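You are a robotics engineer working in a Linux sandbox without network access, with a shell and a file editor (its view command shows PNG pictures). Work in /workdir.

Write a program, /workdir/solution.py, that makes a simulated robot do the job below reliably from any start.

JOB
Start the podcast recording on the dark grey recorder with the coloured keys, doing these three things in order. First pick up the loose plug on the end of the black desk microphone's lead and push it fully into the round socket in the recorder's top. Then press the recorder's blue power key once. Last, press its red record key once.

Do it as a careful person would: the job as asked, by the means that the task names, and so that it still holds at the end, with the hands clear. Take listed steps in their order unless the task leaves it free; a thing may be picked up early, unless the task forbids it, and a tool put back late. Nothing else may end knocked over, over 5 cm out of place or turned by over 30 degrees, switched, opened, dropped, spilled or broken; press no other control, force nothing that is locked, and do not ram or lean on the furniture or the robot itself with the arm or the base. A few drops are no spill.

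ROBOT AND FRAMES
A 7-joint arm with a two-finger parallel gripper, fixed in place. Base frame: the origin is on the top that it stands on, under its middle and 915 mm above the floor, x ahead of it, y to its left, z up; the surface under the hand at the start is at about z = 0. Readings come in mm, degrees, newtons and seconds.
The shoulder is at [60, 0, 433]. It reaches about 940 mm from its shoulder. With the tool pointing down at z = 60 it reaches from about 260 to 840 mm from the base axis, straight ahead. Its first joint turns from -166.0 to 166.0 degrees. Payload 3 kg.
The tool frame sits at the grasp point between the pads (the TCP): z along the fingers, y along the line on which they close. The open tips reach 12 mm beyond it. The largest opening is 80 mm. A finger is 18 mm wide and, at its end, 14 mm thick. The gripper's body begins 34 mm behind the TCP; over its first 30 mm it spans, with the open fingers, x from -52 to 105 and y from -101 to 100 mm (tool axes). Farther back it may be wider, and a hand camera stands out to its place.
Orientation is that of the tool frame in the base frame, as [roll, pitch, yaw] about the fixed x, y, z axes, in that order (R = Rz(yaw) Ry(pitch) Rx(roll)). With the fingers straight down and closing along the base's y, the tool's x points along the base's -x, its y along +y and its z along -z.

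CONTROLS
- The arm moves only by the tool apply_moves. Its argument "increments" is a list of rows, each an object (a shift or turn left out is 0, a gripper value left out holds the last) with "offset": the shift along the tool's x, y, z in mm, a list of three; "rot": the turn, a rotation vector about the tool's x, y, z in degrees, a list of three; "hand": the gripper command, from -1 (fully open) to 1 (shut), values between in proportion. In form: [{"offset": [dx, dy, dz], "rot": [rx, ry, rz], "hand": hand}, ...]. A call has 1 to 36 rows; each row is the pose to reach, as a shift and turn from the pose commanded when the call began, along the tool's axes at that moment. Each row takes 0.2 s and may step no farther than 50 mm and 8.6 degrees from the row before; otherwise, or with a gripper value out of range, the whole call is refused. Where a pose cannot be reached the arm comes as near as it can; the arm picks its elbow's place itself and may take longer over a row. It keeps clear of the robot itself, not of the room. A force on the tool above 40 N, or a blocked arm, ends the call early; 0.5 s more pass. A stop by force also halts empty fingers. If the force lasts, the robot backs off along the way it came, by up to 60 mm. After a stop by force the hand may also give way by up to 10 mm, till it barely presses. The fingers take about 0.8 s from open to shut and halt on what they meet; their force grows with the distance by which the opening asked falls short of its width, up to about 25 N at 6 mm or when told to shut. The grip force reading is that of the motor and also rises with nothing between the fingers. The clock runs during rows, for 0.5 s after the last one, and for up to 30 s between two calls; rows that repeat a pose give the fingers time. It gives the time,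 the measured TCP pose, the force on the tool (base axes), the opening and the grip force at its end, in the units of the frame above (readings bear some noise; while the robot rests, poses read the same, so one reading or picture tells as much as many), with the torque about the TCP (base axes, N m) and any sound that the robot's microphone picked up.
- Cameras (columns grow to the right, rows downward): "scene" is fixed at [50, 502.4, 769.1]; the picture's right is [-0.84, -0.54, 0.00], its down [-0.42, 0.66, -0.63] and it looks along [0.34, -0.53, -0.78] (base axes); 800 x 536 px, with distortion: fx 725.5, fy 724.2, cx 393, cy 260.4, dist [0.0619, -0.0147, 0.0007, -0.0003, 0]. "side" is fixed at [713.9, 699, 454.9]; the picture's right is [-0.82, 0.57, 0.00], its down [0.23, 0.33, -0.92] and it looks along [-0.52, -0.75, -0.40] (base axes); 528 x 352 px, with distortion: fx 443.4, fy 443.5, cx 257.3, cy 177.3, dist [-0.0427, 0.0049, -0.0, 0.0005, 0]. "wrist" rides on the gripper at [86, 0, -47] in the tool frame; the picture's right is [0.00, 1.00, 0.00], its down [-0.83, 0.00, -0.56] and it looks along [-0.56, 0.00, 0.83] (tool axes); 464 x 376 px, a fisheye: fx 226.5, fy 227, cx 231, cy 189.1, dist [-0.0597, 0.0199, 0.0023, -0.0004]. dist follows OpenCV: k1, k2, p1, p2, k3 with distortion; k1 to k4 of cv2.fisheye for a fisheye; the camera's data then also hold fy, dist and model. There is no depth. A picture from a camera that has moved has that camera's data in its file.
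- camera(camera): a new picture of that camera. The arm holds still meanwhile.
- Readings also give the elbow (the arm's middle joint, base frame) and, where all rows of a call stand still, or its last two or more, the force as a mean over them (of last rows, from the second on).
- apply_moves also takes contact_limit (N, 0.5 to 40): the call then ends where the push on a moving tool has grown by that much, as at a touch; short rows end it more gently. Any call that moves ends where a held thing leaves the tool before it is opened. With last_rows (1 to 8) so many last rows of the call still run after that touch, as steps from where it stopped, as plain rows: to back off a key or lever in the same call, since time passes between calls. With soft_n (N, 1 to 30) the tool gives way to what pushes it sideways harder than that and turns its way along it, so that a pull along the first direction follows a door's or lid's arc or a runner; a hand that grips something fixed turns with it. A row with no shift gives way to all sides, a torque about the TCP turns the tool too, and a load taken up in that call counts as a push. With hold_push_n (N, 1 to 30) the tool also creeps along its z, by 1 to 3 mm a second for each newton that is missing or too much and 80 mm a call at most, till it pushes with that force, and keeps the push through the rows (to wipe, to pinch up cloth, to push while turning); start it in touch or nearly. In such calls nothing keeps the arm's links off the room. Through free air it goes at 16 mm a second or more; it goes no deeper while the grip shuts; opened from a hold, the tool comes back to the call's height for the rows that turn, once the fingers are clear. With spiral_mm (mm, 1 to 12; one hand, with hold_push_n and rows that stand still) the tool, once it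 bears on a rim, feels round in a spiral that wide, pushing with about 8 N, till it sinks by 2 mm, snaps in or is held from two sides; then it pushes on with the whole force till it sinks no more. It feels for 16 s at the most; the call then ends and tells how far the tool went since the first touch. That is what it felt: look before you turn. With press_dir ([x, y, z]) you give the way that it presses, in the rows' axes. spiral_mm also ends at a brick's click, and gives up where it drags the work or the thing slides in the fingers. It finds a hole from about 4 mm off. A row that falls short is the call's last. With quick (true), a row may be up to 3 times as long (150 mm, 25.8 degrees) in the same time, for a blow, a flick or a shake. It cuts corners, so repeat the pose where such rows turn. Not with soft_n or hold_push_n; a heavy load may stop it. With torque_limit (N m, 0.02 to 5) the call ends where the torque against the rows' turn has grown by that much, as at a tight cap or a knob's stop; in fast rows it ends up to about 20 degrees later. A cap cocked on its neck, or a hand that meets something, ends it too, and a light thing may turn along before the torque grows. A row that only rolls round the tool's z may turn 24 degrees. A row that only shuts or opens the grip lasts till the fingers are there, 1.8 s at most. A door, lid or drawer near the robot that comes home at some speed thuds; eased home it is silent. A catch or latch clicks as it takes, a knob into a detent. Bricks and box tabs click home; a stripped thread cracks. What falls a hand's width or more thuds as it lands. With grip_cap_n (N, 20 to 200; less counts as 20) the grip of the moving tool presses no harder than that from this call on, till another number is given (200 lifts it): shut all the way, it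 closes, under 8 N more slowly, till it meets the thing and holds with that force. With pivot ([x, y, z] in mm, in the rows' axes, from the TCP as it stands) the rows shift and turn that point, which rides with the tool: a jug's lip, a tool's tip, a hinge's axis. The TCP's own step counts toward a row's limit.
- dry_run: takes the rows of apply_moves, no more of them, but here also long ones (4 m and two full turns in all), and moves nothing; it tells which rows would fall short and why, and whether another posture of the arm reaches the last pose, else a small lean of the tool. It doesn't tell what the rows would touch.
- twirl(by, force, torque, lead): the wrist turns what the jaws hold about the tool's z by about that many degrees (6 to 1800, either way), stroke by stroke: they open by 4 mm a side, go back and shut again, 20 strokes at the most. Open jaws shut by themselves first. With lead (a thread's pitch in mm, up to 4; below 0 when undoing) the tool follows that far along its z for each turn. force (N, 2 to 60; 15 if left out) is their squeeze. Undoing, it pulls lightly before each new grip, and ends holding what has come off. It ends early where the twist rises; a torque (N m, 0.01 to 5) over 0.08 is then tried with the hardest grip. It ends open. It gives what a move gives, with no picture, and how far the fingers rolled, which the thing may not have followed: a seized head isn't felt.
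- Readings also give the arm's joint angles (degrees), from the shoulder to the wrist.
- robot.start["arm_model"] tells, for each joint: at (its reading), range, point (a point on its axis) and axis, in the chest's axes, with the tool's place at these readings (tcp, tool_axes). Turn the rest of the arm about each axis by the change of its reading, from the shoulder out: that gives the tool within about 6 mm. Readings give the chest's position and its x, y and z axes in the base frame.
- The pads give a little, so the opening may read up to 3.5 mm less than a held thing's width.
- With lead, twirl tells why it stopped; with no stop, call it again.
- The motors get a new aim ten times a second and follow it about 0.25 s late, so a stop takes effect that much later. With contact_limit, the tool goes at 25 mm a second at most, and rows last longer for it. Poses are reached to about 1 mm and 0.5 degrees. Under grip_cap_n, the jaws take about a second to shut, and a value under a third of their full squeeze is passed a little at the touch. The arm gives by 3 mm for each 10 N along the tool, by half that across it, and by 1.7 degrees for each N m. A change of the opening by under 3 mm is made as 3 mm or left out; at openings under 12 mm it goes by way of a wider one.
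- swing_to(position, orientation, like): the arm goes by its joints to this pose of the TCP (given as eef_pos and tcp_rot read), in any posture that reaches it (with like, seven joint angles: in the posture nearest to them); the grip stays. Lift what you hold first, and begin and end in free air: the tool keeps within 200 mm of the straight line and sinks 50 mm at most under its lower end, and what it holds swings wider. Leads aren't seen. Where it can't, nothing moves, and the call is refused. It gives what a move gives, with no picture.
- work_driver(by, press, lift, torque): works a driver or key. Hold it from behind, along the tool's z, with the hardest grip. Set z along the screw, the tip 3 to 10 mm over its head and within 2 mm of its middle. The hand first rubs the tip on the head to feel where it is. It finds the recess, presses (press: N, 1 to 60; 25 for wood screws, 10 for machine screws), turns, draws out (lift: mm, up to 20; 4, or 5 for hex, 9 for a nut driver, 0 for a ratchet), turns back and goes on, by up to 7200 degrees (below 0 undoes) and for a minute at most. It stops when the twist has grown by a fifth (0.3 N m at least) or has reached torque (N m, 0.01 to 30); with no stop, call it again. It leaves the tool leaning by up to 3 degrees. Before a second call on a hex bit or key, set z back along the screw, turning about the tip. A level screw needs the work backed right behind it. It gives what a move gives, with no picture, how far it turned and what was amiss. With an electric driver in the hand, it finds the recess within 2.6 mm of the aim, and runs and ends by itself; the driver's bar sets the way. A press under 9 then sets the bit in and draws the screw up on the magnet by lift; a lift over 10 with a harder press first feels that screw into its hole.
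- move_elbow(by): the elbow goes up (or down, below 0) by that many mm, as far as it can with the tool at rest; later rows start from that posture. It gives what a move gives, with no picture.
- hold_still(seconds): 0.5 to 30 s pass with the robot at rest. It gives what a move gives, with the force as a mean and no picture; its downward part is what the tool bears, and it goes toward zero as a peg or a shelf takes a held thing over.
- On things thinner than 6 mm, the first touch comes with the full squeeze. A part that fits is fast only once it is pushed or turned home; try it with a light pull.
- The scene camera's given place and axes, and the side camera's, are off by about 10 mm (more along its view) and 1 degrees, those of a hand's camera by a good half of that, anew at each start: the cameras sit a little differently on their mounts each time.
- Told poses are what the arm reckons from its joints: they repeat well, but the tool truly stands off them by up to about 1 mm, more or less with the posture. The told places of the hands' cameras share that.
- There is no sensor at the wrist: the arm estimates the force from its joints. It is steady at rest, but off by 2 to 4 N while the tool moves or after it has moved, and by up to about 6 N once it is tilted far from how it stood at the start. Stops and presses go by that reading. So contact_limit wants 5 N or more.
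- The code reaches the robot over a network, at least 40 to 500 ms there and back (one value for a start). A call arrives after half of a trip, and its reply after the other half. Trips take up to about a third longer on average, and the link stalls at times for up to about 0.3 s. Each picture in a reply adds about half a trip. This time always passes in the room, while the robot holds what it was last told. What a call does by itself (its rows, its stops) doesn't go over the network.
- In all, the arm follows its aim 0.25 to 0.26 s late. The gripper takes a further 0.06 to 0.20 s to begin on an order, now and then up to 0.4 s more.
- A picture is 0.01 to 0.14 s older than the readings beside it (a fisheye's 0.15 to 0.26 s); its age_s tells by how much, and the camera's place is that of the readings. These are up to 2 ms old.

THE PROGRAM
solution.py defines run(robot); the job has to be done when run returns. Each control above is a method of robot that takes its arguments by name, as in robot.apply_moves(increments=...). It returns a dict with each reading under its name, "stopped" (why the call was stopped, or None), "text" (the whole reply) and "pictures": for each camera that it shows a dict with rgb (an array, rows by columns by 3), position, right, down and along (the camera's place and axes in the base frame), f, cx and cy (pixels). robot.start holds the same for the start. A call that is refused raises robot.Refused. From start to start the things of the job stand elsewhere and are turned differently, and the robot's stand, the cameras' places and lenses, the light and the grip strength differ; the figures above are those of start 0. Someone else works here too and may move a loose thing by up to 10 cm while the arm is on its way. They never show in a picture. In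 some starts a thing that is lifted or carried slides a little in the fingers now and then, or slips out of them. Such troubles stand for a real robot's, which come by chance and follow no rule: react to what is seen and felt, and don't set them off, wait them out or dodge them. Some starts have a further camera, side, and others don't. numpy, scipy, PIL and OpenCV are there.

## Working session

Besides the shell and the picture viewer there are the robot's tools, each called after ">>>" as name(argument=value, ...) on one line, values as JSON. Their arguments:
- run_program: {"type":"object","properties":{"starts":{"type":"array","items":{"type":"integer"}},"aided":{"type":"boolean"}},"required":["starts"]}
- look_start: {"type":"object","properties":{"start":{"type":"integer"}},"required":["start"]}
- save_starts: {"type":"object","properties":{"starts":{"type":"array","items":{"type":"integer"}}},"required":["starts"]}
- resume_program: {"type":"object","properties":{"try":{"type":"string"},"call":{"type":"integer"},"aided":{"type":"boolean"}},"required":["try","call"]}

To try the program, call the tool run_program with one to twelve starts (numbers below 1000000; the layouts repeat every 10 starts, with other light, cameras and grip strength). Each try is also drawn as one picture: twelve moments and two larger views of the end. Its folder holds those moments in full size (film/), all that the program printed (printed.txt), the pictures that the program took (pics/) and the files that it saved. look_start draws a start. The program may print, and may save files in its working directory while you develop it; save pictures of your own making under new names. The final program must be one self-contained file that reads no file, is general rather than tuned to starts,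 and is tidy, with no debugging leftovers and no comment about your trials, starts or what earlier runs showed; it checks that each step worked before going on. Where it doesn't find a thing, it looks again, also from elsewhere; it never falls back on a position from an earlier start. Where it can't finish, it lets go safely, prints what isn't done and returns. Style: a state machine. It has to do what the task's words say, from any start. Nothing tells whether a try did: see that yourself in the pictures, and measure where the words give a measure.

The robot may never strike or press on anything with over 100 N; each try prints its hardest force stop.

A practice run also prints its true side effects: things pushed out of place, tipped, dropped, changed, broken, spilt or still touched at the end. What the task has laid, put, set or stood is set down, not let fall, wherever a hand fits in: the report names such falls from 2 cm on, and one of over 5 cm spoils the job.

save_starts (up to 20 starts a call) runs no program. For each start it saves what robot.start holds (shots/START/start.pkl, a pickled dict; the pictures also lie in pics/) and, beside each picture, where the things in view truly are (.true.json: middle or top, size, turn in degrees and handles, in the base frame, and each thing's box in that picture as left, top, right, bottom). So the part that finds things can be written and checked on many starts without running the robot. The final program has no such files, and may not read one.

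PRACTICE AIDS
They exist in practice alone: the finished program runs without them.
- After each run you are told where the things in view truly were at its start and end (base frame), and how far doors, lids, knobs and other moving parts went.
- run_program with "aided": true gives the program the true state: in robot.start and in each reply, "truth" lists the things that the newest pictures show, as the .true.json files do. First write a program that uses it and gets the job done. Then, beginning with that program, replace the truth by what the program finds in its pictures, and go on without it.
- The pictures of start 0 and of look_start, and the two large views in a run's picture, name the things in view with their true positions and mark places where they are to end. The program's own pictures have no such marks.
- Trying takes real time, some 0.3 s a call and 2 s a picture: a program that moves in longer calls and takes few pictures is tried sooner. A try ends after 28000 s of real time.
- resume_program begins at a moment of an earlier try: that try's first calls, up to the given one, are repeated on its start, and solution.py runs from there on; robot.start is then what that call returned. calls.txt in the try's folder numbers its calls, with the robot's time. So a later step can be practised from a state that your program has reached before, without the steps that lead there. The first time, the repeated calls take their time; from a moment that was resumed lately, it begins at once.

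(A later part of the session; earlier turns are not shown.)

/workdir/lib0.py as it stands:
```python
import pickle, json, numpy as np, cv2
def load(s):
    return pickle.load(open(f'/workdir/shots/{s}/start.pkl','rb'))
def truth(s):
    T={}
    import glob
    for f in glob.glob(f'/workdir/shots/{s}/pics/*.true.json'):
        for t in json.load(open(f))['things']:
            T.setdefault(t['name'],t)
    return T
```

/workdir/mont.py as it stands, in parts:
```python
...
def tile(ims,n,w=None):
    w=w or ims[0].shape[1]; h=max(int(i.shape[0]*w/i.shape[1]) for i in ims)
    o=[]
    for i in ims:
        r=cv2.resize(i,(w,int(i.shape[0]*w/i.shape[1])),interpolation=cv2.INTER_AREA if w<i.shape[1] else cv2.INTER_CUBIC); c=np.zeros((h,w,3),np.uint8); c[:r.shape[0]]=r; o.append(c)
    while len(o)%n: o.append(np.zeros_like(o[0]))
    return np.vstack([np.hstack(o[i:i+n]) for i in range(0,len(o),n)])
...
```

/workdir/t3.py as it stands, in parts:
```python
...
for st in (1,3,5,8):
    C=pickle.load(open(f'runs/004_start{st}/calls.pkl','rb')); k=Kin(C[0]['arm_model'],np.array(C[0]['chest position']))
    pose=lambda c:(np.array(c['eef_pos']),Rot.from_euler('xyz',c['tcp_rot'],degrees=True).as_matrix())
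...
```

View /workdir/view/a.png

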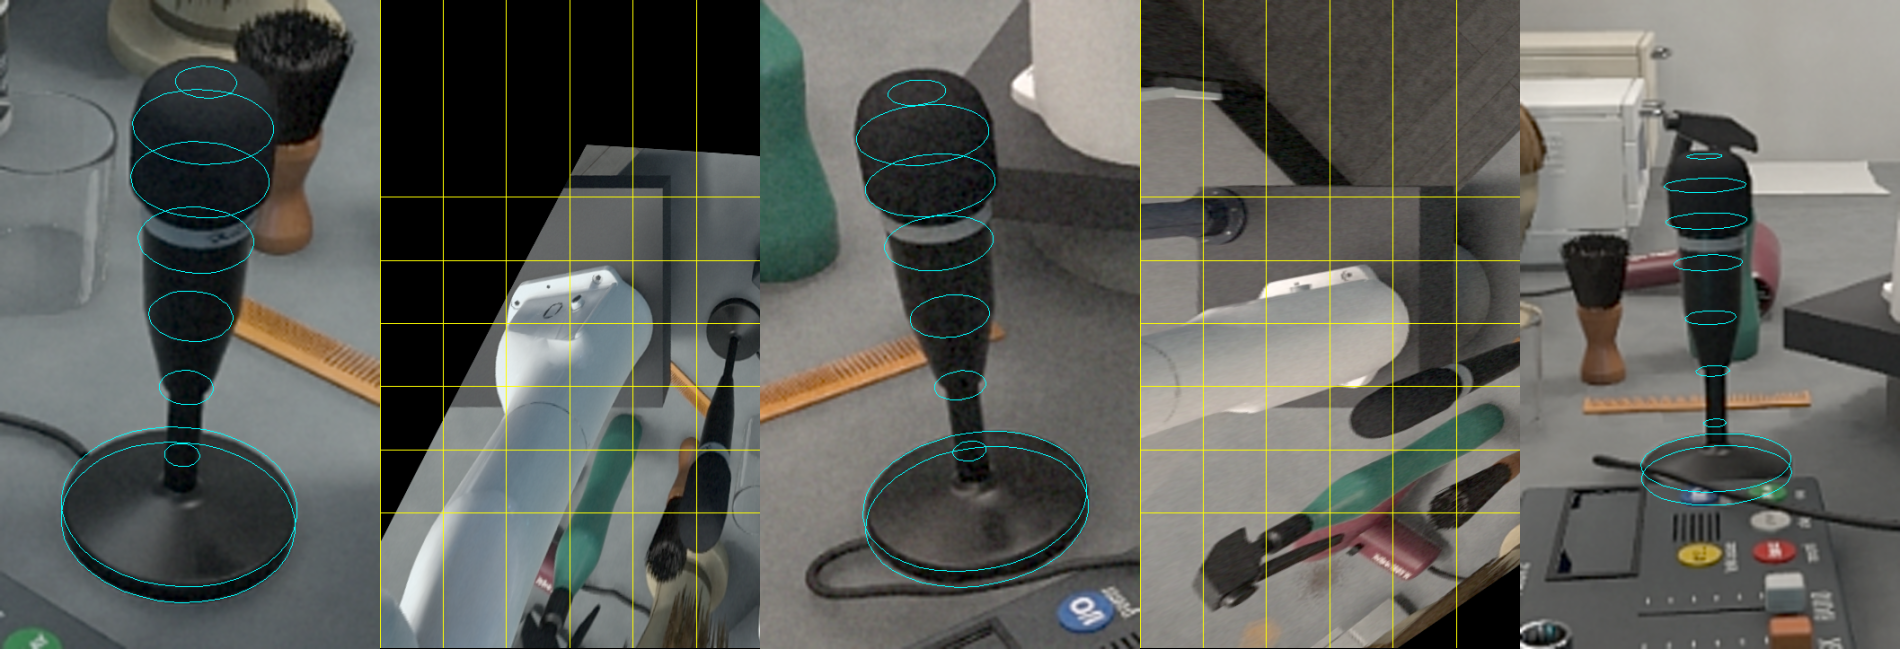

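```bash
cd /workdir
mkdir -p src; cat > src/1_head.py <<'E'
"""Plug the desk microphone into the podcast recorder, switch the recorder on and start recording.

Lengths are in mm and angles in degrees. A "heading" is the direction, seen from above, of the tool's
x axis, which is the side of the hand that carries the camera.
"""
import itertools
import math
from collections import Counter, namedtuple

import cv2
import numpy as np
from scipy.ndimage import gaussian_filter1d
from scipy.optimize import least_squares
from scipy.spatial.transform import Rotation

# The recorder in its own frame: x to the operator's right, y towards its back, z up from the desk.
RECORDER_HALF = np.array([125.0, 95.0])
PANEL_Z = 43.0
KEY_Z = 46.0
KEY_RADIUS = 12.0
KEYS = {"power": (95, -18), "record": (15, -60), "play": (95, -60), "erase": (15, -18), "stop": (55, -60)}
KEYS_MIDDLE = (55, -39, KEY_Z)
SOCKET = (-90, 55)
RIM_Z = 61.0
SEAT_Z = 45.0

# Round bodies, as (height, radius, change of radius with height) at places along their outline.
Shape = namedtuple("Shape", "foot_radius stations")
PLUG_RADIUS = 9.5
PLUG_LENGTH = 50.0
PLUG = Shape(PLUG_RADIUS, [(h, PLUG_RADIUS, 0) for h in (3, 7, 11, 15, 20, 25, 30)]
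             + [(h, PLUG_RADIUS - 0.27 * (h - 33), -0.27) for h in (37, 41, 45)])
MICROPHONE = Shape(55, [(5, 55, 0), (45, 7.5, 0), (62, 7.5, 0), (100, 16, 0.2), (128, 21, 0.12),
                        (152, 24, 0.1), (195, 29, 0), (212, 29, 0)])
MICROPHONE_TOP = 237.0
LEAD_RADIUS = 3.0
LEAD_LENGTH = 500.0

UP = np.array([0.0, 0.0, 1.0])

Pose = namedtuple("Pose", "p R")
Plug = namedtuple("Plug", "foot axis quality")


# ---------------------------------------------------------------------------------------- geometry

def unit(v):
    return v / np.maximum(np.linalg.norm(v, axis=-1, keepdims=True), 1e-9)


def dot(a, b):
    return np.sum(a * b, axis=-1)


def turn(rotation_vector):
    return Rotation.from_rotvec(rotation_vector, degrees=True).as_matrix()


def turn_between(start, end):
    """The rotation vector, in the axes of start, that leads to end."""
    return Rotation.from_matrix(start.T @ end).as_rotvec(degrees=True)


def level(bearing):
    """The level unit vector with this bearing."""
    a = np.radians(bearing)
    return np.stack([np.cos(a), np.sin(a), np.zeros_like(a)], axis=-1)


def bearing_of(v):
    return math.degrees(math.atan2(v[1], v[0]))


def wrap(angle):
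    return (angle + 180) % 360 - 180


def angle_between(a, b):
    return math.degrees(math.acos(np.clip(unit(a) @ unit(b), -1, 1)))


def at_height(p, z):
    return np.array([p[0], p[1], z], float)


def hand_axes(heading, tilt=0.0):
    """Fingers down; a positive tilt raises the camera's side, so that the wrist leans away from it."""
    return turn([0, 0, heading]) @ np.diag([1.0, -1.0, -1.0]) @ turn([0, tilt, 0])


def box_distance(points, low, high):
    beyond = np.maximum(np.asarray(low) - points, points - np.asarray(high))
    return np.linalg.norm(np.maximum(beyond, 0), axis=-1) + np.minimum(beyond.max(axis=-1), 0)


def post_distance(points, place, low, high):
    nearest = np.c_[np.tile(place[:2], (len(points), 1)), np.clip(points[:, 2], low, high)]
    return np.linalg.norm(points - nearest, axis=-1)


class Recorder:
    """The recorder's place on the desk."""

    def __init__(self, x, y, yaw):
        self.origin = np.array([x, y, 0.0])
        self.yaw = yaw
        self.axes = turn([0, 0, yaw])

    def point(self, x, y, z):
        return self.origin + self.axes @ np.array([x, y, z], float)

    def local(self, points):
        return (points - self.origin) @ self.axes

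    def key(self, name):
        return self.point(*KEYS[name], KEY_Z)

    def floor_under(self, points):
        """The height of what a thing at these places would rest on."""
        on_top = np.all(np.abs(self.local(points)[..., :2]) < RECORDER_HALF, axis=-1)
        return np.where(on_top, PANEL_Z, 0.0)


E
cat > src/2_vision.py <<'E'
# ------------------------------------------------------------------------------------------ vision

class View:
    """One picture with its camera; a hand camera's view also knows the tool's pose and opening."""

    def __init__(self, camera, picture, mount=None, opening=None):
        self.camera = camera
        self.lens = picture
        self.rgb = picture["rgb"].astype(np.float32)
        self.grey = self.rgb.mean(axis=2)
        self.shade = np.log(cv2.GaussianBlur(self.grey, (0, 0), 0.8) + 8)
        left, _, right = np.linalg.svd(np.array([picture["right"], picture["down"], picture["along"]]).T)
        self.told = Pose(np.array(picture["position"], float), left @ right)
        self.p, self.R = self.told
        self.opening = opening
        self.tool = None
        if mount is not None:
            tool_axes = self.told.R @ mount.R.T
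            self.tool = Pose(self.told.p - tool_axes @ mount.p, tool_axes)

    def correct(self, error):
        """Allow for the camera's error on its mount: a shift and a turn in the camera's own axes."""
        self.p = self.told.p + self.told.R @ error[:3]
        self.R = self.told.R @ turn(error[3:])

    def project(self, points):
        x, y, z = np.moveaxis((points - self.p) @ self.R, -1, 0)
        k = self.lens.get("dist", np.zeros(5))
        if self.lens.get("model") == "fisheye":
            r = np.maximum(np.hypot(x, y), 1e-9)
            angle = np.minimum(np.arctan2(r, z), 1.5)
            a2 = angle * angle
            scale = angle * (1 + a2 * (k[0] + a2 * (k[1] + a2 * (k[2] + a2 * k[3])))) / r
            u, v = x * scale, y * scale
        else:
            z = np.maximum(z, 1e-3)
            a, b = np.clip(x / z, -1.2, 1.2), np.clip(y / z, -1.2, 1.2)
            r2 = a * a + b * b
            scale = 1 + r2 * (k[0] + r2 * (k[1] + r2 * k[4]))
            u = a * scale + 2 * k[2] * a * b + k[3] * (r2 + 2 * a * a)
            v = b * scale + k[2] * (r2 + 2 * b * b) + 2 * k[3] * a * b
        focal_y = self.lens.get("fy", self.lens["f"])
        return np.stack([self.lens["f"] * u + self.lens["cx"], focal_y * v + self.lens["cy"]], axis=-1)

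    def sample(self, image, points):
        """The image's values at these points in space."""
        pixels = self.project(points).astype(np.float32).reshape(-1, 2)
        count = len(pixels)
        block = np.resize(pixels, (count // 1024 + 1, 1024, 2))
        values = cv2.remap(image, block, None, cv2.INTER_LINEAR, borderMode=cv2.BORDER_REPLICATE)
        return values.reshape(-1, *image.shape[2:])[:count].reshape(points.shape[:-1] + image.shape[2:])

    def sees(self, points):
        """Whether the points lie in the picture and, for a hand camera, not behind the hand."""
        rows, columns = self.grey.shape
        u, v = np.moveaxis(self.project(points), -1, 0)
        seen = (u > 3) & (u < columns - 4) & (v > 3) & (v < rows - 4)
        if self.lens.get("model") == "fisheye":
            seen &= np.hypot(u - self.lens["cx"], v - self.lens["cy"]) < 0.5 * columns - 12
        if self.tool is not None:
            eye = (self.p - self.tool.p) @ self.tool.R
            ray = (points - self.p) @ self.tool.R
            seen &= ray[..., 2] > -0.3 * ray[..., 0]
            for face_x in (9.0, -9.0):
                share = (face_x - eye[0]) / np.minimum(ray[..., 0], -1e-6)
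                aside = np.abs(eye[1] + share * ray[..., 1]) - self.opening / 2
                ahead = eye[2] + share * ray[..., 2]
                seen &= ~((share < 1.15) & (ahead < 14) & (aside > -1.5) & (aside < 20 - 0.5 * ahead))
        return seen


def desk_grid(centre, half, step):
    steps = np.arange(-half, half + 1e-6, step)
    x, y = np.meshgrid(centre[0] + steps, centre[1] + steps)
    return np.stack([x, y, np.zeros_like(x)], axis=-1)


def peaks(score, spacing, count):
    """The indices of the highest local maxima of a map, best first."""
    score = score.astype(np.float32)
    rows, columns = np.nonzero((score >= widen(score, spacing)) & (score > 0))
    found = []
    for i in np.argsort(-score[rows, columns]):
        if all(max(abs(rows[i] - r), abs(columns[i] - c)) > spacing for r, c in found):
            found.append((rows[i], columns[i]))
            if len(found) == count:
                break
    return found


def widen(score, cells):
    return cv2.dilate(score.astype(np.float32), np.ones((2 * cells + 1, 2 * cells + 1), np.uint8))


def spot_recorder(view, centre=(150, 0), half=900):
    """The recorder's rough place from the pattern of its four coloured keys, or None."""
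    step = 3.0
    grid = desk_grid(centre, half, step) + KEY_Z * UP
    balance = np.median(view.rgb[view.grey > 20], axis=0)
    top = view.sample(view.rgb, grid) * (balance.mean() / balance).astype(np.float32)
    red, green, blue = np.moveaxis(top / (top.mean(axis=2, keepdims=True) + 25), -1, 0) * view.sees(grid)
    colours = {"power": np.minimum(blue - red, 2 * (blue - green)),
               "record": red - np.maximum(green, blue) - np.abs(green - blue),
               "play": 1.5 * (green - np.maximum(red, blue)),
               "erase": np.minimum(red, green) - blue - 0.5 * np.abs(red - green)}
    maps, spots = {}, {}
    for name, colour in colours.items():
        colour = np.maximum(colour, 0).astype(np.float32)
        blob = cv2.GaussianBlur(colour, (0, 0), 7 / step) - cv2.GaussianBlur(colour, (0, 0), 20 / step)
        maps[name] = np.clip(widen(blob, 1) / 0.08, 0, 1) + 0.3 * np.clip(blob / 0.3, 0, 1)
        spots[name] = [grid[index][:2] for index in peaks(blob, 5, 8)]

    best_score, best = 3.0, None
    for first, second in itertools.combinations(colours, 2):
        span = np.subtract(KEYS[second], KEYS[first])
        for a, b in itertools.product(spots[first], spots[second]):
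            if abs(np.linalg.norm(b - a) / np.linalg.norm(span) - 1) > 0.18:
                continue
            yaw = bearing_of(b - a) - bearing_of(span)
            middle = turn([0, 0, yaw])[:2, :2] @ np.add(KEYS[first], KEYS[second]) / 2
            guess = Recorder(*((a + b) / 2 - middle), yaw)
            cells = [np.clip(np.round((guess.key(name) - grid[0, 0])[1::-1] / step), 0, len(grid) - 1).astype(int)
                     for name in colours]
            score = sum(maps[name][tuple(cell)] for name, cell in zip(colours, cells))
            if score > best_score:
                best_score, best = score, guess
    return best


def edge_along(profiles, offsets, sigma):
    """The place and steepness of the steepest rise in each profile."""
    spacing = offsets[1] - offsets[0]
    slope = gaussian_filter1d(profiles, sigma / spacing, axis=-1, order=1, mode="nearest") / spacing
    index = slope.argmax(axis=-1)
    steepness = slope.max(axis=-1)
    near = np.abs(offsets - offsets[index][:, None]) < 3 * sigma
    weight = np.maximum(slope - 0.6 * steepness[:, None], 0) * near
    place = (weight * offsets).sum(axis=-1) / (weight.sum(axis=-1) + 1e-9)
    return place, np.where((index > 1) & (index < len(offsets) - 2), steepness, 0)


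def measure_keys(view, recorder):
    """The pixel at the middle of each key whose round edge shows well."""
    spokes = level(np.arange(0, 360, 7.5))
    vividness = 2 * view.rgb.max(axis=2) - view.rgb.min(axis=2)
    pixels = {}
    for name in KEYS:
        centre = recorder.key(name)
        if not view.sees(centre + KEY_RADIUS * spokes).all():
            continue
        share = 0
        for reach in (6, 3, 2):
            offsets = np.arange(-reach, reach + 0.01, 0.2)
            profiles = view.sample(vividness, centre + spokes[:, None] * (KEY_RADIUS + offsets)[:, None])
            place, steepness = edge_along(-profiles, offsets, 0.5)
            good = steepness > max(0.4 * np.median(steepness), 2)
            if good.sum() < 20:
                share = 0
                break
            edge = (spokes * (KEY_RADIUS + place)[:, None])[good, :2]
            fit = least_squares(lambda c: np.linalg.norm(edge - c[:2], axis=1) - c[2], [0, 0, KEY_RADIUS],
                                loss="cauchy", f_scale=0.4)
            centre = centre + [fit.x[0], fit.x[1], 0]
            share = np.sum(np.abs(fit.fun) < 0.7) / len(spokes) if abs(fit.x[2] - KEY_RADIUS) < 1.2 else 0
        if share > 0.55:
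            pixels[name] = view.project(centre)
    return pixels


def fit_recorder(sightings, recorder, errors, cameras=()):
    """Fit the recorder's place to sighted keys, and with it the mounting errors of the named cameras.

    Returns the recorder, all cameras' errors, and the largest mean misfit of a view in pixels.
    """
    def unpack(x):
        fitted = dict(errors, **{name: x[4 + 6 * i:10 + 6 * i] for i, name in enumerate(cameras)})
        return Recorder(*x[:3]), fitted

    def misfits(x):
        place, fitted = unpack(x)
        for view, pixels in sightings:
            view.correct(fitted.get(view.camera, np.zeros(6)))
            keys = np.array([place.key(name) for name in pixels]) + (x[3] - 0.5) * UP
            yield view.project(keys) - np.array(list(pixels.values()))

    def residuals(x):
        spreads = [[5] * 3 + [0.6] * 3 if name == "wrist" else [12] * 3 + [1] * 3 for name in cameras]
        prior = x[3:] / np.concatenate([[0.4], *spreads])
        return np.concatenate([m.ravel() / 0.3 for m in misfits(x)] + [prior])

    start = np.concatenate([recorder.origin[:2], [recorder.yaw, 0], np.zeros(6 * len(cameras))])
    x = least_squares(residuals, least_squares(residuals, start).x, loss="soft_l1", f_scale=2).x
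    return (*unpack(x), max(np.linalg.norm(m, axis=1).mean() for m in misfits(x)))


def outline(eye, shape, feet, axes):
    """Points on a round body's outline as seen from the eye, for many poses at once.

    Returns the points, their outward directions across the line of sight, the places on the axis
    that they belong to, and whether each exists. The order is left side, right side, foot.
    """
    feet, axes = feet[..., None, :], axes[..., None, :]
    height, radius, slope = np.array(shape.stations, float).T
    above = dot(eye - feet, axes)
    across = eye - feet - above[..., None] * axes
    toward = unit(across)
    side = np.cross(axes, toward)
    cosine = (radius + slope * (above - height)) / np.linalg.norm(across, axis=-1)
    exists = np.abs(cosine) < 0.9
    cosine = np.clip(cosine, -0.9, 0.9)[..., None]
    spine = feet + height[:, None] * axes
    points, normals = [], []
    for sign in (1, -1):
        radial = cosine * toward + sign * np.sqrt(1 - cosine ** 2) * side
        points.append(spine + radius[:, None] * radial)
        normals.append(unit(radial - slope[:, None] * axes))
    arc = np.radians(np.linspace(-60, 60, 7))[:, None]
    radial = np.sign(above)[..., None] * np.cos(arc) * toward + np.sin(arc) * side
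    rim = feet + shape.foot_radius * radial
    normal = unit(np.cross(np.cross(axes, radial), rim - eye))
    points.append(rim)
    normals.append(normal * np.sign(dot(normal, radial - axes))[..., None])
    spines = [spine, spine, (feet + rim) / 2 + 4 * axes]
    exist = [exists, exists, np.ones(rim.shape[:-1], bool)]
    return (*(np.concatenate(part, axis=-2) for part in (points, normals, spines)), np.concatenate(exist, axis=-1))


def darkness(view, shape, feet, axes, margin):
    """How well a dark body in each pose explains the picture, from 0 to 1."""
    points, normals, spines, exists = outline(view.p, shape, feet, np.broadcast_to(axes, feet.shape))
    outside = points + margin * normals
    inside = (2 * view.sample(view.shade, points - margin * normals) + view.sample(view.shade, spines)) / 3
    contrast = np.clip((view.sample(view.shade, outside) - inside) / 0.45, -0.3, 1)
    seen = exists & view.sees(outside)
    count = len(shape.stations)
    parts = np.stack([(contrast * seen)[..., part].sum(axis=-1) / np.maximum(seen[..., part].sum(axis=-1), 5)
                      for part in (slice(count), slice(count, 2 * count), slice(2 * count, None))])
    return np.maximum(0.5 * (parts.mean(axis=0) + parts.min(axis=0)), 0)


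def find_microphone(views, recorder):
    """The middle of the microphone's base, which stands within its lead's reach of the socket, or None."""
    grid = desk_grid(recorder.point(*SOCKET, 0), LEAD_LENGTH, 8)
    free = box_distance(recorder.local(grid)[..., :2], -RECORDER_HALF, RECORDER_HALF) > 35
    scores = np.array([darkness(view, MICROPHONE, grid, UP, 6) * free for view in views])
    total = sum(widen(score, 1) + 0.3 * score for score in scores)
    for best in peaks(total, 5, 1):
        if total[best] > 0.9:
            return grid[best]
    return None


def plug_candidates(views, recorder, microphone, centre, half, axes, count):
    """The likeliest poses of a plug that rests on the desk or the recorder, best first."""
    grid = desk_grid(centre, half, 4)
    grid[..., 2] = recorder.floor_under(grid)
    distance = np.linalg.norm((grid - microphone)[..., :2], axis=-1)
    free = (distance > MICROPHONE.foot_radius) & (distance < LEAD_LENGTH + 60)
    free &= np.linalg.norm(recorder.local(grid)[..., :2] - SOCKET, axis=-1) > 14
    totals = []
    for axis in axes:
        feet = grid + rest_height(axis) * UP - 0.5 * PLUG_LENGTH * axis * [1, 1, 0]
        total = np.zeros(free.shape)
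        for view in views:
            seen = free & view.sees(feet)
            score = np.zeros(free.shape)
            score[seen] = darkness(view, PLUG, feet[seen], axis, 3.5)
            total += score if view.tool is not None else widen(score, 1)
        totals.append(total)
    best, which = np.max(totals, axis=0), np.argmax(totals, axis=0)
    found = []
    for index in peaks(best, 6, count):
        axis = axes[which[index]]
        foot = grid[index] + rest_height(axis) * UP - 0.5 * PLUG_LENGTH * axis * [1, 1, 0]
        found.append(Plug(foot, axis, best[index]))
    return found


def rest_height(axis):
    """How high the middle of the plug's foot is when its rim touches the ground."""
    return PLUG_RADIUS * math.hypot(axis[0], axis[1])


def fit_plug(views, guess, prior, reaches=(5, 3, 2, 1.5, 1.5)):
    """Fit the plug's outline to the edges in the views; prior(foot, axis) gives further residuals."""
    foot, axis = guess.foot, guess.axis
    quality = 0.0
    for reach in reaches:
        offsets = np.arange(-reach - 0.6, reach + 0.61, 0.15)
        anchors, normals, edges, visible = [], [], [], 0
        for view in views:
            points, normal, _, exists = outline(view.p, PLUG, foot, axis)
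            along = np.cross(normal, unit(points - view.p))
            lines = points[:, None] + normal[:, None] * offsets[:, None]
            profiles = np.mean([view.sample(view.grey, lines + s * along[:, None]) for s in (-1, 0, 1)], axis=0)
            pixel = np.linalg.norm(foot - view.p) / view.lens["f"]
            place, steepness = edge_along(profiles, offsets, max(0.4, 0.8 * pixel))
            seen = exists & view.sees(points + normal)
            good = seen & (steepness * max(pixel, 0.6) > 0.035 * (profiles.mean(axis=1) + 10))
            visible += seen.sum()
            anchors.append(points[good])
            normals.append(normal[good])
            edges.append(place[good])
        anchors, normals, edges = map(np.concatenate, (anchors, normals, edges))
        if len(edges) < 6:
            return Plug(foot, axis, 0.0)
        swings = np.linalg.svd(axis[None])[2][1:]

        def residuals(x):
            rotation = turn(x[3:] @ swings)
            moved = foot + x[:3] + (anchors - foot) @ rotation.T
            return np.concatenate([(dot(moved - anchors, normals) - edges) / 0.3, prior(foot + x[:3], rotation @ axis)])

        def loss(squares):
            robust = np.arange(len(squares)) < len(edges)
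            z = squares * robust / reach
            return np.array([np.where(robust, reach * np.log1p(z), squares), 1 / (1 + z), robust / -reach / (1 + z) ** 2])

        fit = least_squares(residuals, np.zeros(5), loss=loss, max_nfev=20)
        foot, axis = foot + fit.x[:3], turn(fit.x[3:] @ swings) @ axis
        quality = np.sum(np.abs(fit.fun[:len(edges)]) < 2.5) / max(visible, 14 * len(views))
    return Plug(foot, axis, quality)


def fit_resting_plug(views, guess, recorder):
    """The pose of a plug whose foot touches the desk or the recorder."""
    floor = recorder.floor_under(guess.foot)

    def prior(foot, axis):
        return np.concatenate([[(foot[2] - floor - rest_height(axis)) / 1.0], (axis - guess.axis) / 0.3])

    return fit_plug(views, guess, prior)


def fit_held_plug(view, grip):
    """The pose of the plug between the pads, in the tool's frame; grip is how it sat there before."""
    tool = view.tool
    pitches = math.degrees(math.atan2(grip.axis[0], -grip.axis[2])) + np.arange(-36, 37, 4)
    pivot = grip.foot + 26 * grip.axis
    pitch, aside, slide = (g.ravel() for g in np.meshgrid(pitches, np.arange(-9, 9.1, 1.5), np.arange(-5, 14, 1.0)))
    axes = np.stack([np.sin(np.radians(pitch)), 0 * pitch, -np.cos(np.radians(pitch))], axis=-1)
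    feet = pivot * [1, 0, 1] + aside[:, None] * np.cross(axes, [0, 1, 0]) - (26 + slide[:, None]) * axes
    score = darkness(view, PLUG, tool.p + feet @ tool.R.T, axes @ tool.R.T, 1.2)
    score -= 0.02 * ((aside / 5) ** 2 + (slide / 5) ** 2 + ((pitch - pitches.mean()) / 18) ** 2)

    def prior(foot, axis):
        foot, axis = (foot - tool.p) @ tool.R, axis @ tool.R
        shift = foot + 26 * axis - pivot
        return np.concatenate([[foot[1] / 0.7, axis[1] / 0.02], shift / 3, (axis - grip.axis) / 0.2])

    best = score.argmax()
    plug = fit_plug([view], Plug(tool.p + tool.R @ feet[best], tool.R @ axes[best], 0), prior, (2, 1.5, 1.2, 1.2))
    return Plug((plug.foot - tool.p) @ tool.R, plug.axis @ tool.R, plug.quality)


def ridge(view, points, tangents):
    """How much each point looks like a piece of lead that runs along its tangent, from 0 to 1."""
    across = unit(np.cross(tangents, points - view.p)) * (LEAD_RADIUS + 3.5)
    beside = np.minimum(view.sample(view.shade, points + across), view.sample(view.shade, points - across))
    return np.clip((beside - view.sample(view.shade, points)) / 0.3, 0, 1) * view.sees(points)


def lead_bearing(views, plug):
    """The bearing in which the lead bends away from the top of a standing plug, or None."""
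    options = np.meshgrid(np.arange(0, 360, 6), (12, 17, 23, 30, 40), (60, 80, 100, 120), (-0.5, 0, 0.5))
    bearing, radius, bend, drift = (g.ravel()[:, None] for g in options)
    length = np.arange(2, 76, 4.0)
    angle = np.minimum(length / radius, np.radians(bend))[..., None]
    outward = level(bearing + drift * (length - 35))
    tangents = unit(np.cos(angle) * plug.axis + np.sin(angle) * outward)
    points = plug.foot + PLUG_LENGTH * plug.axis + 4 * np.cumsum(tangents, axis=1)
    score = np.mean([ridge(view, points, tangents).mean(axis=1) for view in views], axis=0)
    best = score.argmax()
    return bearing_of(points[best, 10] - points[best, 0]) if score[best] > 0.2 else None


E
cat > t5.py <<'E'
import sys,time,pickle
exec(open('src/1_head.py').read()+open('src/2_vision.py').read())
from lib0 import load,truth
np.set_printoptions(precision=1,suppress=True,linewidth=170)
def mount_of(d):
    v=View('wrist',d['pictures']['wrist']); R=Rotation.from_euler('xyz',d['tcp_rot'],degrees=True).as_matrix()
    return Pose((v.told.p-d['eef_pos'])@R,R.T@v.told.R)
for s in map(int,sys.argv[1:]):
    d=load(s);T={**truth(s%10),**truth(s)}; m=mount_of(d); t0=time.time()
    V=[View(c,p,m if c=='wrist' else None,80) for c,p in d['pictures'].items()]
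    tr=T['podcast recorder']; S=[];o=''
    for v in V:
        r=spot_recorder(v)
        if r:
            k=measure_keys(v,r); o+=f' {v.camera}:{(r.origin-tr["centre"])[:2].round()},{wrap(r.yaw-tr["yaw"]):.0f},{len(k)}'
            if len(k)>=3: S.append((v,k)); r0=r
        else: o+=f' {v.camera}:-'
    t1=time.time()
    if not S: print(s,o,'NONE'); continue
    rec,err,mis=fit_recorder(S,r0,{},[v.camera for v,_ in S]); t2=time.time()
    mic=find_microphone(V,rec); t3=time.time()
    tm=Recorder(*tr['centre'][:2],tr['yaw']).point(235,-30,0)
    c=plug_candidates(V,rec,tm,tm,520,[UP],2); t4=time.time()
    print(s,o,'|',(rec.origin-tr['centre'])[:2],round(mis,2),'mic',None if mic is None else (mic-tm)[:2],'plug',[((x.foot-T['microphone plug']['centre'])[:2].round().tolist(),round(float(x.quality),2)) for x in c])
print(np.diff([t0,t1,t2,t3,t4]))
E
python3 t5.py $(seq 0 19)
```

```text
0  scene:[7. 8.],0,5 wrist:[-8. -5.],1,5 side:[11.  2.],-2,5 | [0.3 2.8] 0.15 mic [-1.9  0.6] plug [([1.0, 6.0], 1.93), ([125.0, -214.0], 1.4)]
1  scene:[13. 13.],-1,5 wrist:[-2. -3.],0,5 side:[-4. -9.],1,5 | [ 0.1 -2.3] 0.15 mic [-2.1 -4.5] plug [([5.0, 3.0], 2.0), ([77.0, -197.0], 1.42)]
2  scene:[ 3. -6.],6,5 wrist:[ -3. -12.],0,4 side:[-10.   3.],2,5 | [ 2.3 -3.2] 0.27 mic [ -0.  -12.6] plug [([8.0, -4.0], 2.97), ([-40.0, -448.0], 1.57)]
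3  scene:[ 10. -19.],4,5 wrist:[-6. -2.],0,5 side:[2. 9.],1,5 | [-6.4 -2.9] 0.34 mic [-5.9 -1.6] plug [([-6.0, 1.0], 2.86), ([482.0, -411.0], 1.53)]
4  scene:[-7. 11.],2,5 wrist:- side:[2. 5.],2,5 | [-10.3  -4.9] 0.15 mic [-4.4  0.8] plug [([-1.0, 2.0], 2.98), ([243.0, -178.0], 1.45)]
5  scene:[ 4. 22.],-1,5 wrist:- side:[-7. 25.],0,5 | [-2.9 12.4] 0.35 mic [-5.2 10.7] plug [([-1.0, 1.0], 3.0), ([-73.0, -479.0], 1.33)]
6  scene:[ 2. -8.],0,5 wrist:[-3. -7.],0,5 side:[-10. -10.],4,5 | [-1.9  0.2] 0.47 mic [ 3.9 -1.7] plug [([-0.0, -1.0], 2.97), ([48.0, -89.0], 1.26)]
7  scene:[12.  9.],-1,5 wrist:[-3.  2.],0,5 side:[16. 21.],-2,5 | [-0.7  3.1] 0.25 mic [5.1 9. ] plug [([220.0, -179.0], 1.81), ([-0.0, 9.0], 1.8)]
8  scene:[-4.  2.],-2,5 wrist:[18. -5.],-2,2 side:[ 1. -7.],-1,4 | [-6.9 -0.1] 0.17 mic [330.2 -47.2] plug [([-8.0, 3.0], 1.96), ([56.0, -229.0], 1.46)]
9  scene:[-6. 24.],-1,5 wrist:[-12.  -0.],-1,5 side:[-1.  2.],-1,5 | [-8.3  4. ] 0.24 mic [-10.3   1.3] plug [([-12.0, 3.0], 2.61), ([-40.0, -433.0], 1.43)]
10  scene:[-27.   9.],0,5 wrist:[-13. -10.],-2,5 side:[-2. -4.],2,5 | [-10.1  -3. ] 0.11 mic [-12.2  -5.4] plug [([-7.0, -1.0], 3.0), ([157.0, -505.0], 1.4)]
11  scene:[-15. -22.],-2,5 wrist:[-0. -7.],-2,5 side:[10. 24.],-1,5 | [-0.5 -6.6] 0.12 mic [-2.5 -1.2] plug [([1.0, -9.0], 3.0), ([61.0, -345.0], 1.38)]
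12  scene:[ 26. -46.],-5,4 wrist:[-3. -5.],6,4 side:[12. 22.],6,5 | [ 5.1 -4.5] 0.9 mic [ 2.  -2.8] plug [([8.0, -5.0], 3.0), ([-28.0, -365.0], 1.46)]
13  scene:[10. -1.],5,5 wrist:[  4. -17.],-4,4 side:[10. 16.],2,5 | [-5.2 -7.5] 0.4 mic [-4.6 -6.3] plug [([-6.0, -7.0], 2.59), ([502.0, -375.0], 1.46)]
14  scene:[-8. -3.],0,5 wrist:[-2. -2.],-3,5 side:[25. -2.],1,5 | [-0.8  1.3] 0.63 mic [ 5.  -0.4] plug [([-1.0, 2.0], 2.97), ([79.0, -294.0], 1.3)]
15  scene:[ 1. 18.],-1,5 wrist:[-8. -3.],-3,5 side:[ 1. -4.],0,5 | [-7.9  0.4] 0.33 mic [-9.9  5.7] plug [([-9.0, 2.0], 3.0), ([211.0, -354.0], 1.62)]
16  scene:[-34.   1.],3,5 wrist:[4. 1.],2,4 side:[ 8. 14.],-1,5 | [-1.4  1.5] 0.28 mic [4.6 6.6] plug [([-0.0, -5.0], 2.88), ([8.0, -249.0], 1.42)]
17  scene:[ 17. -17.],-2,5 wrist:[0. 6.],-1,5 side:[ 8. -4.],4,5 | [ 4.4 -0.6] 0.13 mic [2.4 5.1] plug [([-0.0, -3.0], 1.94), ([200.0, -503.0], 1.29)]
18  scene:[ 9. -7.],2,5 wrist:[ 7. -6.],-1,5 side:[ 7. 11.],-0,4 | [ 0.8 -4.7] 0.28 mic [1.6 4.4] plug [([0.0, -1.0], 3.0), ([68.0, -233.0], 1.59)]
19  scene:[-31. -17.],1,5 wrist:[-2.  0.],2,5 side:[-15.  18.],-1,5 | [-4.  -1.9] 0.16 mic [-6.  -4.3] plug [([-8.0, -5.0], 2.79), ([-16.0, -117.0], 1.76)]
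[0.4 0.  0.3 1.1]
```

```bash
cd /workdir && ls -la . src dev && cat src/1_head.py
```

```text
.:
total 80
drwxr-xr-x  9 agent agent 4096 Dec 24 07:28 .
drwxr-xr-x 22 root  root  4096 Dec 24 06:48 ..
-rw-r--r--  1 agent agent  619 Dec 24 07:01 camlib.py
drwxr-xr-x  2 agent agent 4096 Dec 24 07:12 dev
-rw-r--r--  1 agent agent  319 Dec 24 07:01 lib0.py
-rw-r--r--  1 agent agent  706 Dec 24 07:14 mont.py
drwxr-xr-x  2 agent agent 4096 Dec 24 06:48 pics
drwxr-xr-x 10 agent agent 4096 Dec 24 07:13 runs
drwxr-xr-x 22 agent agent 4096 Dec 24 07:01 shots
-rw-r--r--  1 agent agent 4329 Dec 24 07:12 solution.py
drwxr-xr-x  2 agent agent 4096 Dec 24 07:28 src
drwxr-xr-x  3 agent agent 4096 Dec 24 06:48 start0
-rw-r--r--  1 agent agent 1012 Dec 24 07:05 t1.py
-rw-r--r--  1 agent agent 1512 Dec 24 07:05 t2.py
-rw-r--r--  1 agent agent 1662 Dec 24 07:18 t3.py
-rw-r--r--  1 agent agent 2107 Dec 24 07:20 t4.py
-rw-r--r--  1 agent agent 1411 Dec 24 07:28 t5.py
drwxr-xr-x  2 agent agent 4096 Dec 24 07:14 view

dev:
total 28
drwxr-xr-x 2 agent agent 4096 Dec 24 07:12 .
drwxr-xr-x 9 agent agent 4096 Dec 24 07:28 ..
-rw-r--r-- 1 agent agent 2329 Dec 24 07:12 base.py
-rw-r--r-- 1 agent agent 1105 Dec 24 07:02 e1.py
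-rw-r--r-- 1 agent agent 1454 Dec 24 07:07 e2.py
-rw-r--r-- 1 agent agent 2000 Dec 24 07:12 e3.py
-rw-r--r-- 1 agent agent 2754 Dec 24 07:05 vis.py

src:
total 32
drwxr-xr-x 2 agent agent  4096 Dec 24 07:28 .
drwxr-xr-x 9 agent agent  4096 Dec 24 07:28 ..
-rw-r--r-- 1 agent agent  3871 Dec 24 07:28 1_head.py
-rw-r--r-- 1 agent agent 19018 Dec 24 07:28 2_vision.py
"""Plug the desk microphone into the podcast recorder, switch the recorder on and start recording.

Lengths are in mm and angles in degrees. A "heading" is the direction, seen from above, of the tool's
x axis, which is the side of the hand that carries the camera.
"""
import itertools
import math
from collections import Counter, namedtuple

import cv2
import numpy as np
from scipy.ndimage import gaussian_filter1d
from scipy.optimize import least_squares
from scipy.spatial.transform import Rotation

# The recorder in its own frame: x to the operator's right, y towards its back, z up from the desk.
RECORDER_HALF = np.array([125.0, 95.0])
PANEL_Z = 43.0
KEY_Z = 46.0
KEY_RADIUS = 12.0
KEYS = {"power": (95, -18), "record": (15, -60), "play": (95, -60), "erase": (15, -18), "stop": (55, -60)}
KEYS_MIDDLE = (55, -39, KEY_Z)
SOCKET = (-90, 55)
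RIM_Z = 61.0
SEAT_Z = 45.0

# Round bodies, as (height, radius, change of radius with height) at places along their outline.
Shape = namedtuple("Shape", "foot_radius stations")
PLUG_RADIUS = 9.5
PLUG_LENGTH = 50.0
PLUG = Shape(PLUG_RADIUS, [(h, PLUG_RADIUS, 0) for h in (3, 7, 11, 15, 20, 25, 30)]
             + [(h, PLUG_RADIUS - 0.27 * (h - 33), -0.27) for h in (37, 41, 45)])
MICROPHONE = Shape(55, [(5, 55, 0), (45, 7.5, 0), (62, 7.5, 0), (100, 16, 0.2), (128, 21, 0.12),
                        (152, 24, 0.1), (195, 29, 0), (212, 29, 0)])
MICROPHONE_TOP = 237.0
LEAD_RADIUS = 3.0
LEAD_LENGTH = 500.0

UP = np.array([0.0, 0.0, 1.0])

Pose = namedtuple("Pose", "p R")
Plug = namedtuple("Plug", "foot axis quality")


# ---------------------------------------------------------------------------------------- geometry

def unit(v):
    return v / np.maximum(np.linalg.norm(v, axis=-1, keepdims=True), 1e-9)


def dot(a, b):
    return np.sum(a * b, axis=-1)


def turn(rotation_vector):
    return Rotation.from_rotvec(rotation_vector, degrees=True).as_matrix()


def turn_between(start, end):
    """The rotation vector, in the axes of start, that leads to end."""
    return Rotation.from_matrix(start.T @ end).as_rotvec(degrees=True)


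def level(bearing):
    """The level unit vector with this bearing."""
    a = np.radians(bearing)
    return np.stack([np.cos(a), np.sin(a), np.zeros_like(a)], axis=-1)


def bearing_of(v):
    return math.degrees(math.atan2(v[1], v[0]))


def wrap(angle):
    return (angle + 180) % 360 - 180


def angle_between(a, b):
    return math.degrees(math.acos(np.clip(unit(a) @ unit(b), -1, 1)))


def at_height(p, z):
    return np.array([p[0], p[1], z], float)


def hand_axes(heading, tilt=0.0):
    """Fingers down; a positive tilt raises the camera's side, so that the wrist leans away from it."""
    return turn([0, 0, heading]) @ np.diag([1.0, -1.0, -1.0]) @ turn([0, tilt, 0])


def box_distance(points, low, high):
    beyond = np.maximum(np.asarray(low) - points, points - np.asarray(high))
    return np.linalg.norm(np.maximum(beyond, 0), axis=-1) + np.minimum(beyond.max(axis=-1), 0)


def post_distance(points, place, low, high):
    nearest = np.c_[np.tile(place[:2], (len(points), 1)), np.clip(points[:, 2], low, high)]
    return np.linalg.norm(points - nearest, axis=-1)


class Recorder:
    """The recorder's place on the desk."""

    def __init__(self, x, y, yaw):
        self.origin = np.array([x, y, 0.0])
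        self.yaw = yaw
        self.axes = turn([0, 0, yaw])

    def point(self, x, y, z):
        return self.origin + self.axes @ np.array([x, y, z], float)

    def local(self, points):
        return (points - self.origin) @ self.axes

    def key(self, name):
        return self.point(*KEYS[name], KEY_Z)

    def floor_under(self, points):
        """The height of what a thing at these places would rest on."""
        on_top = np.all(np.abs(self.local(points)[..., :2]) < RECORDER_HALF, axis=-1)
        return np.where(on_top, PANEL_Z, 0.0)
```

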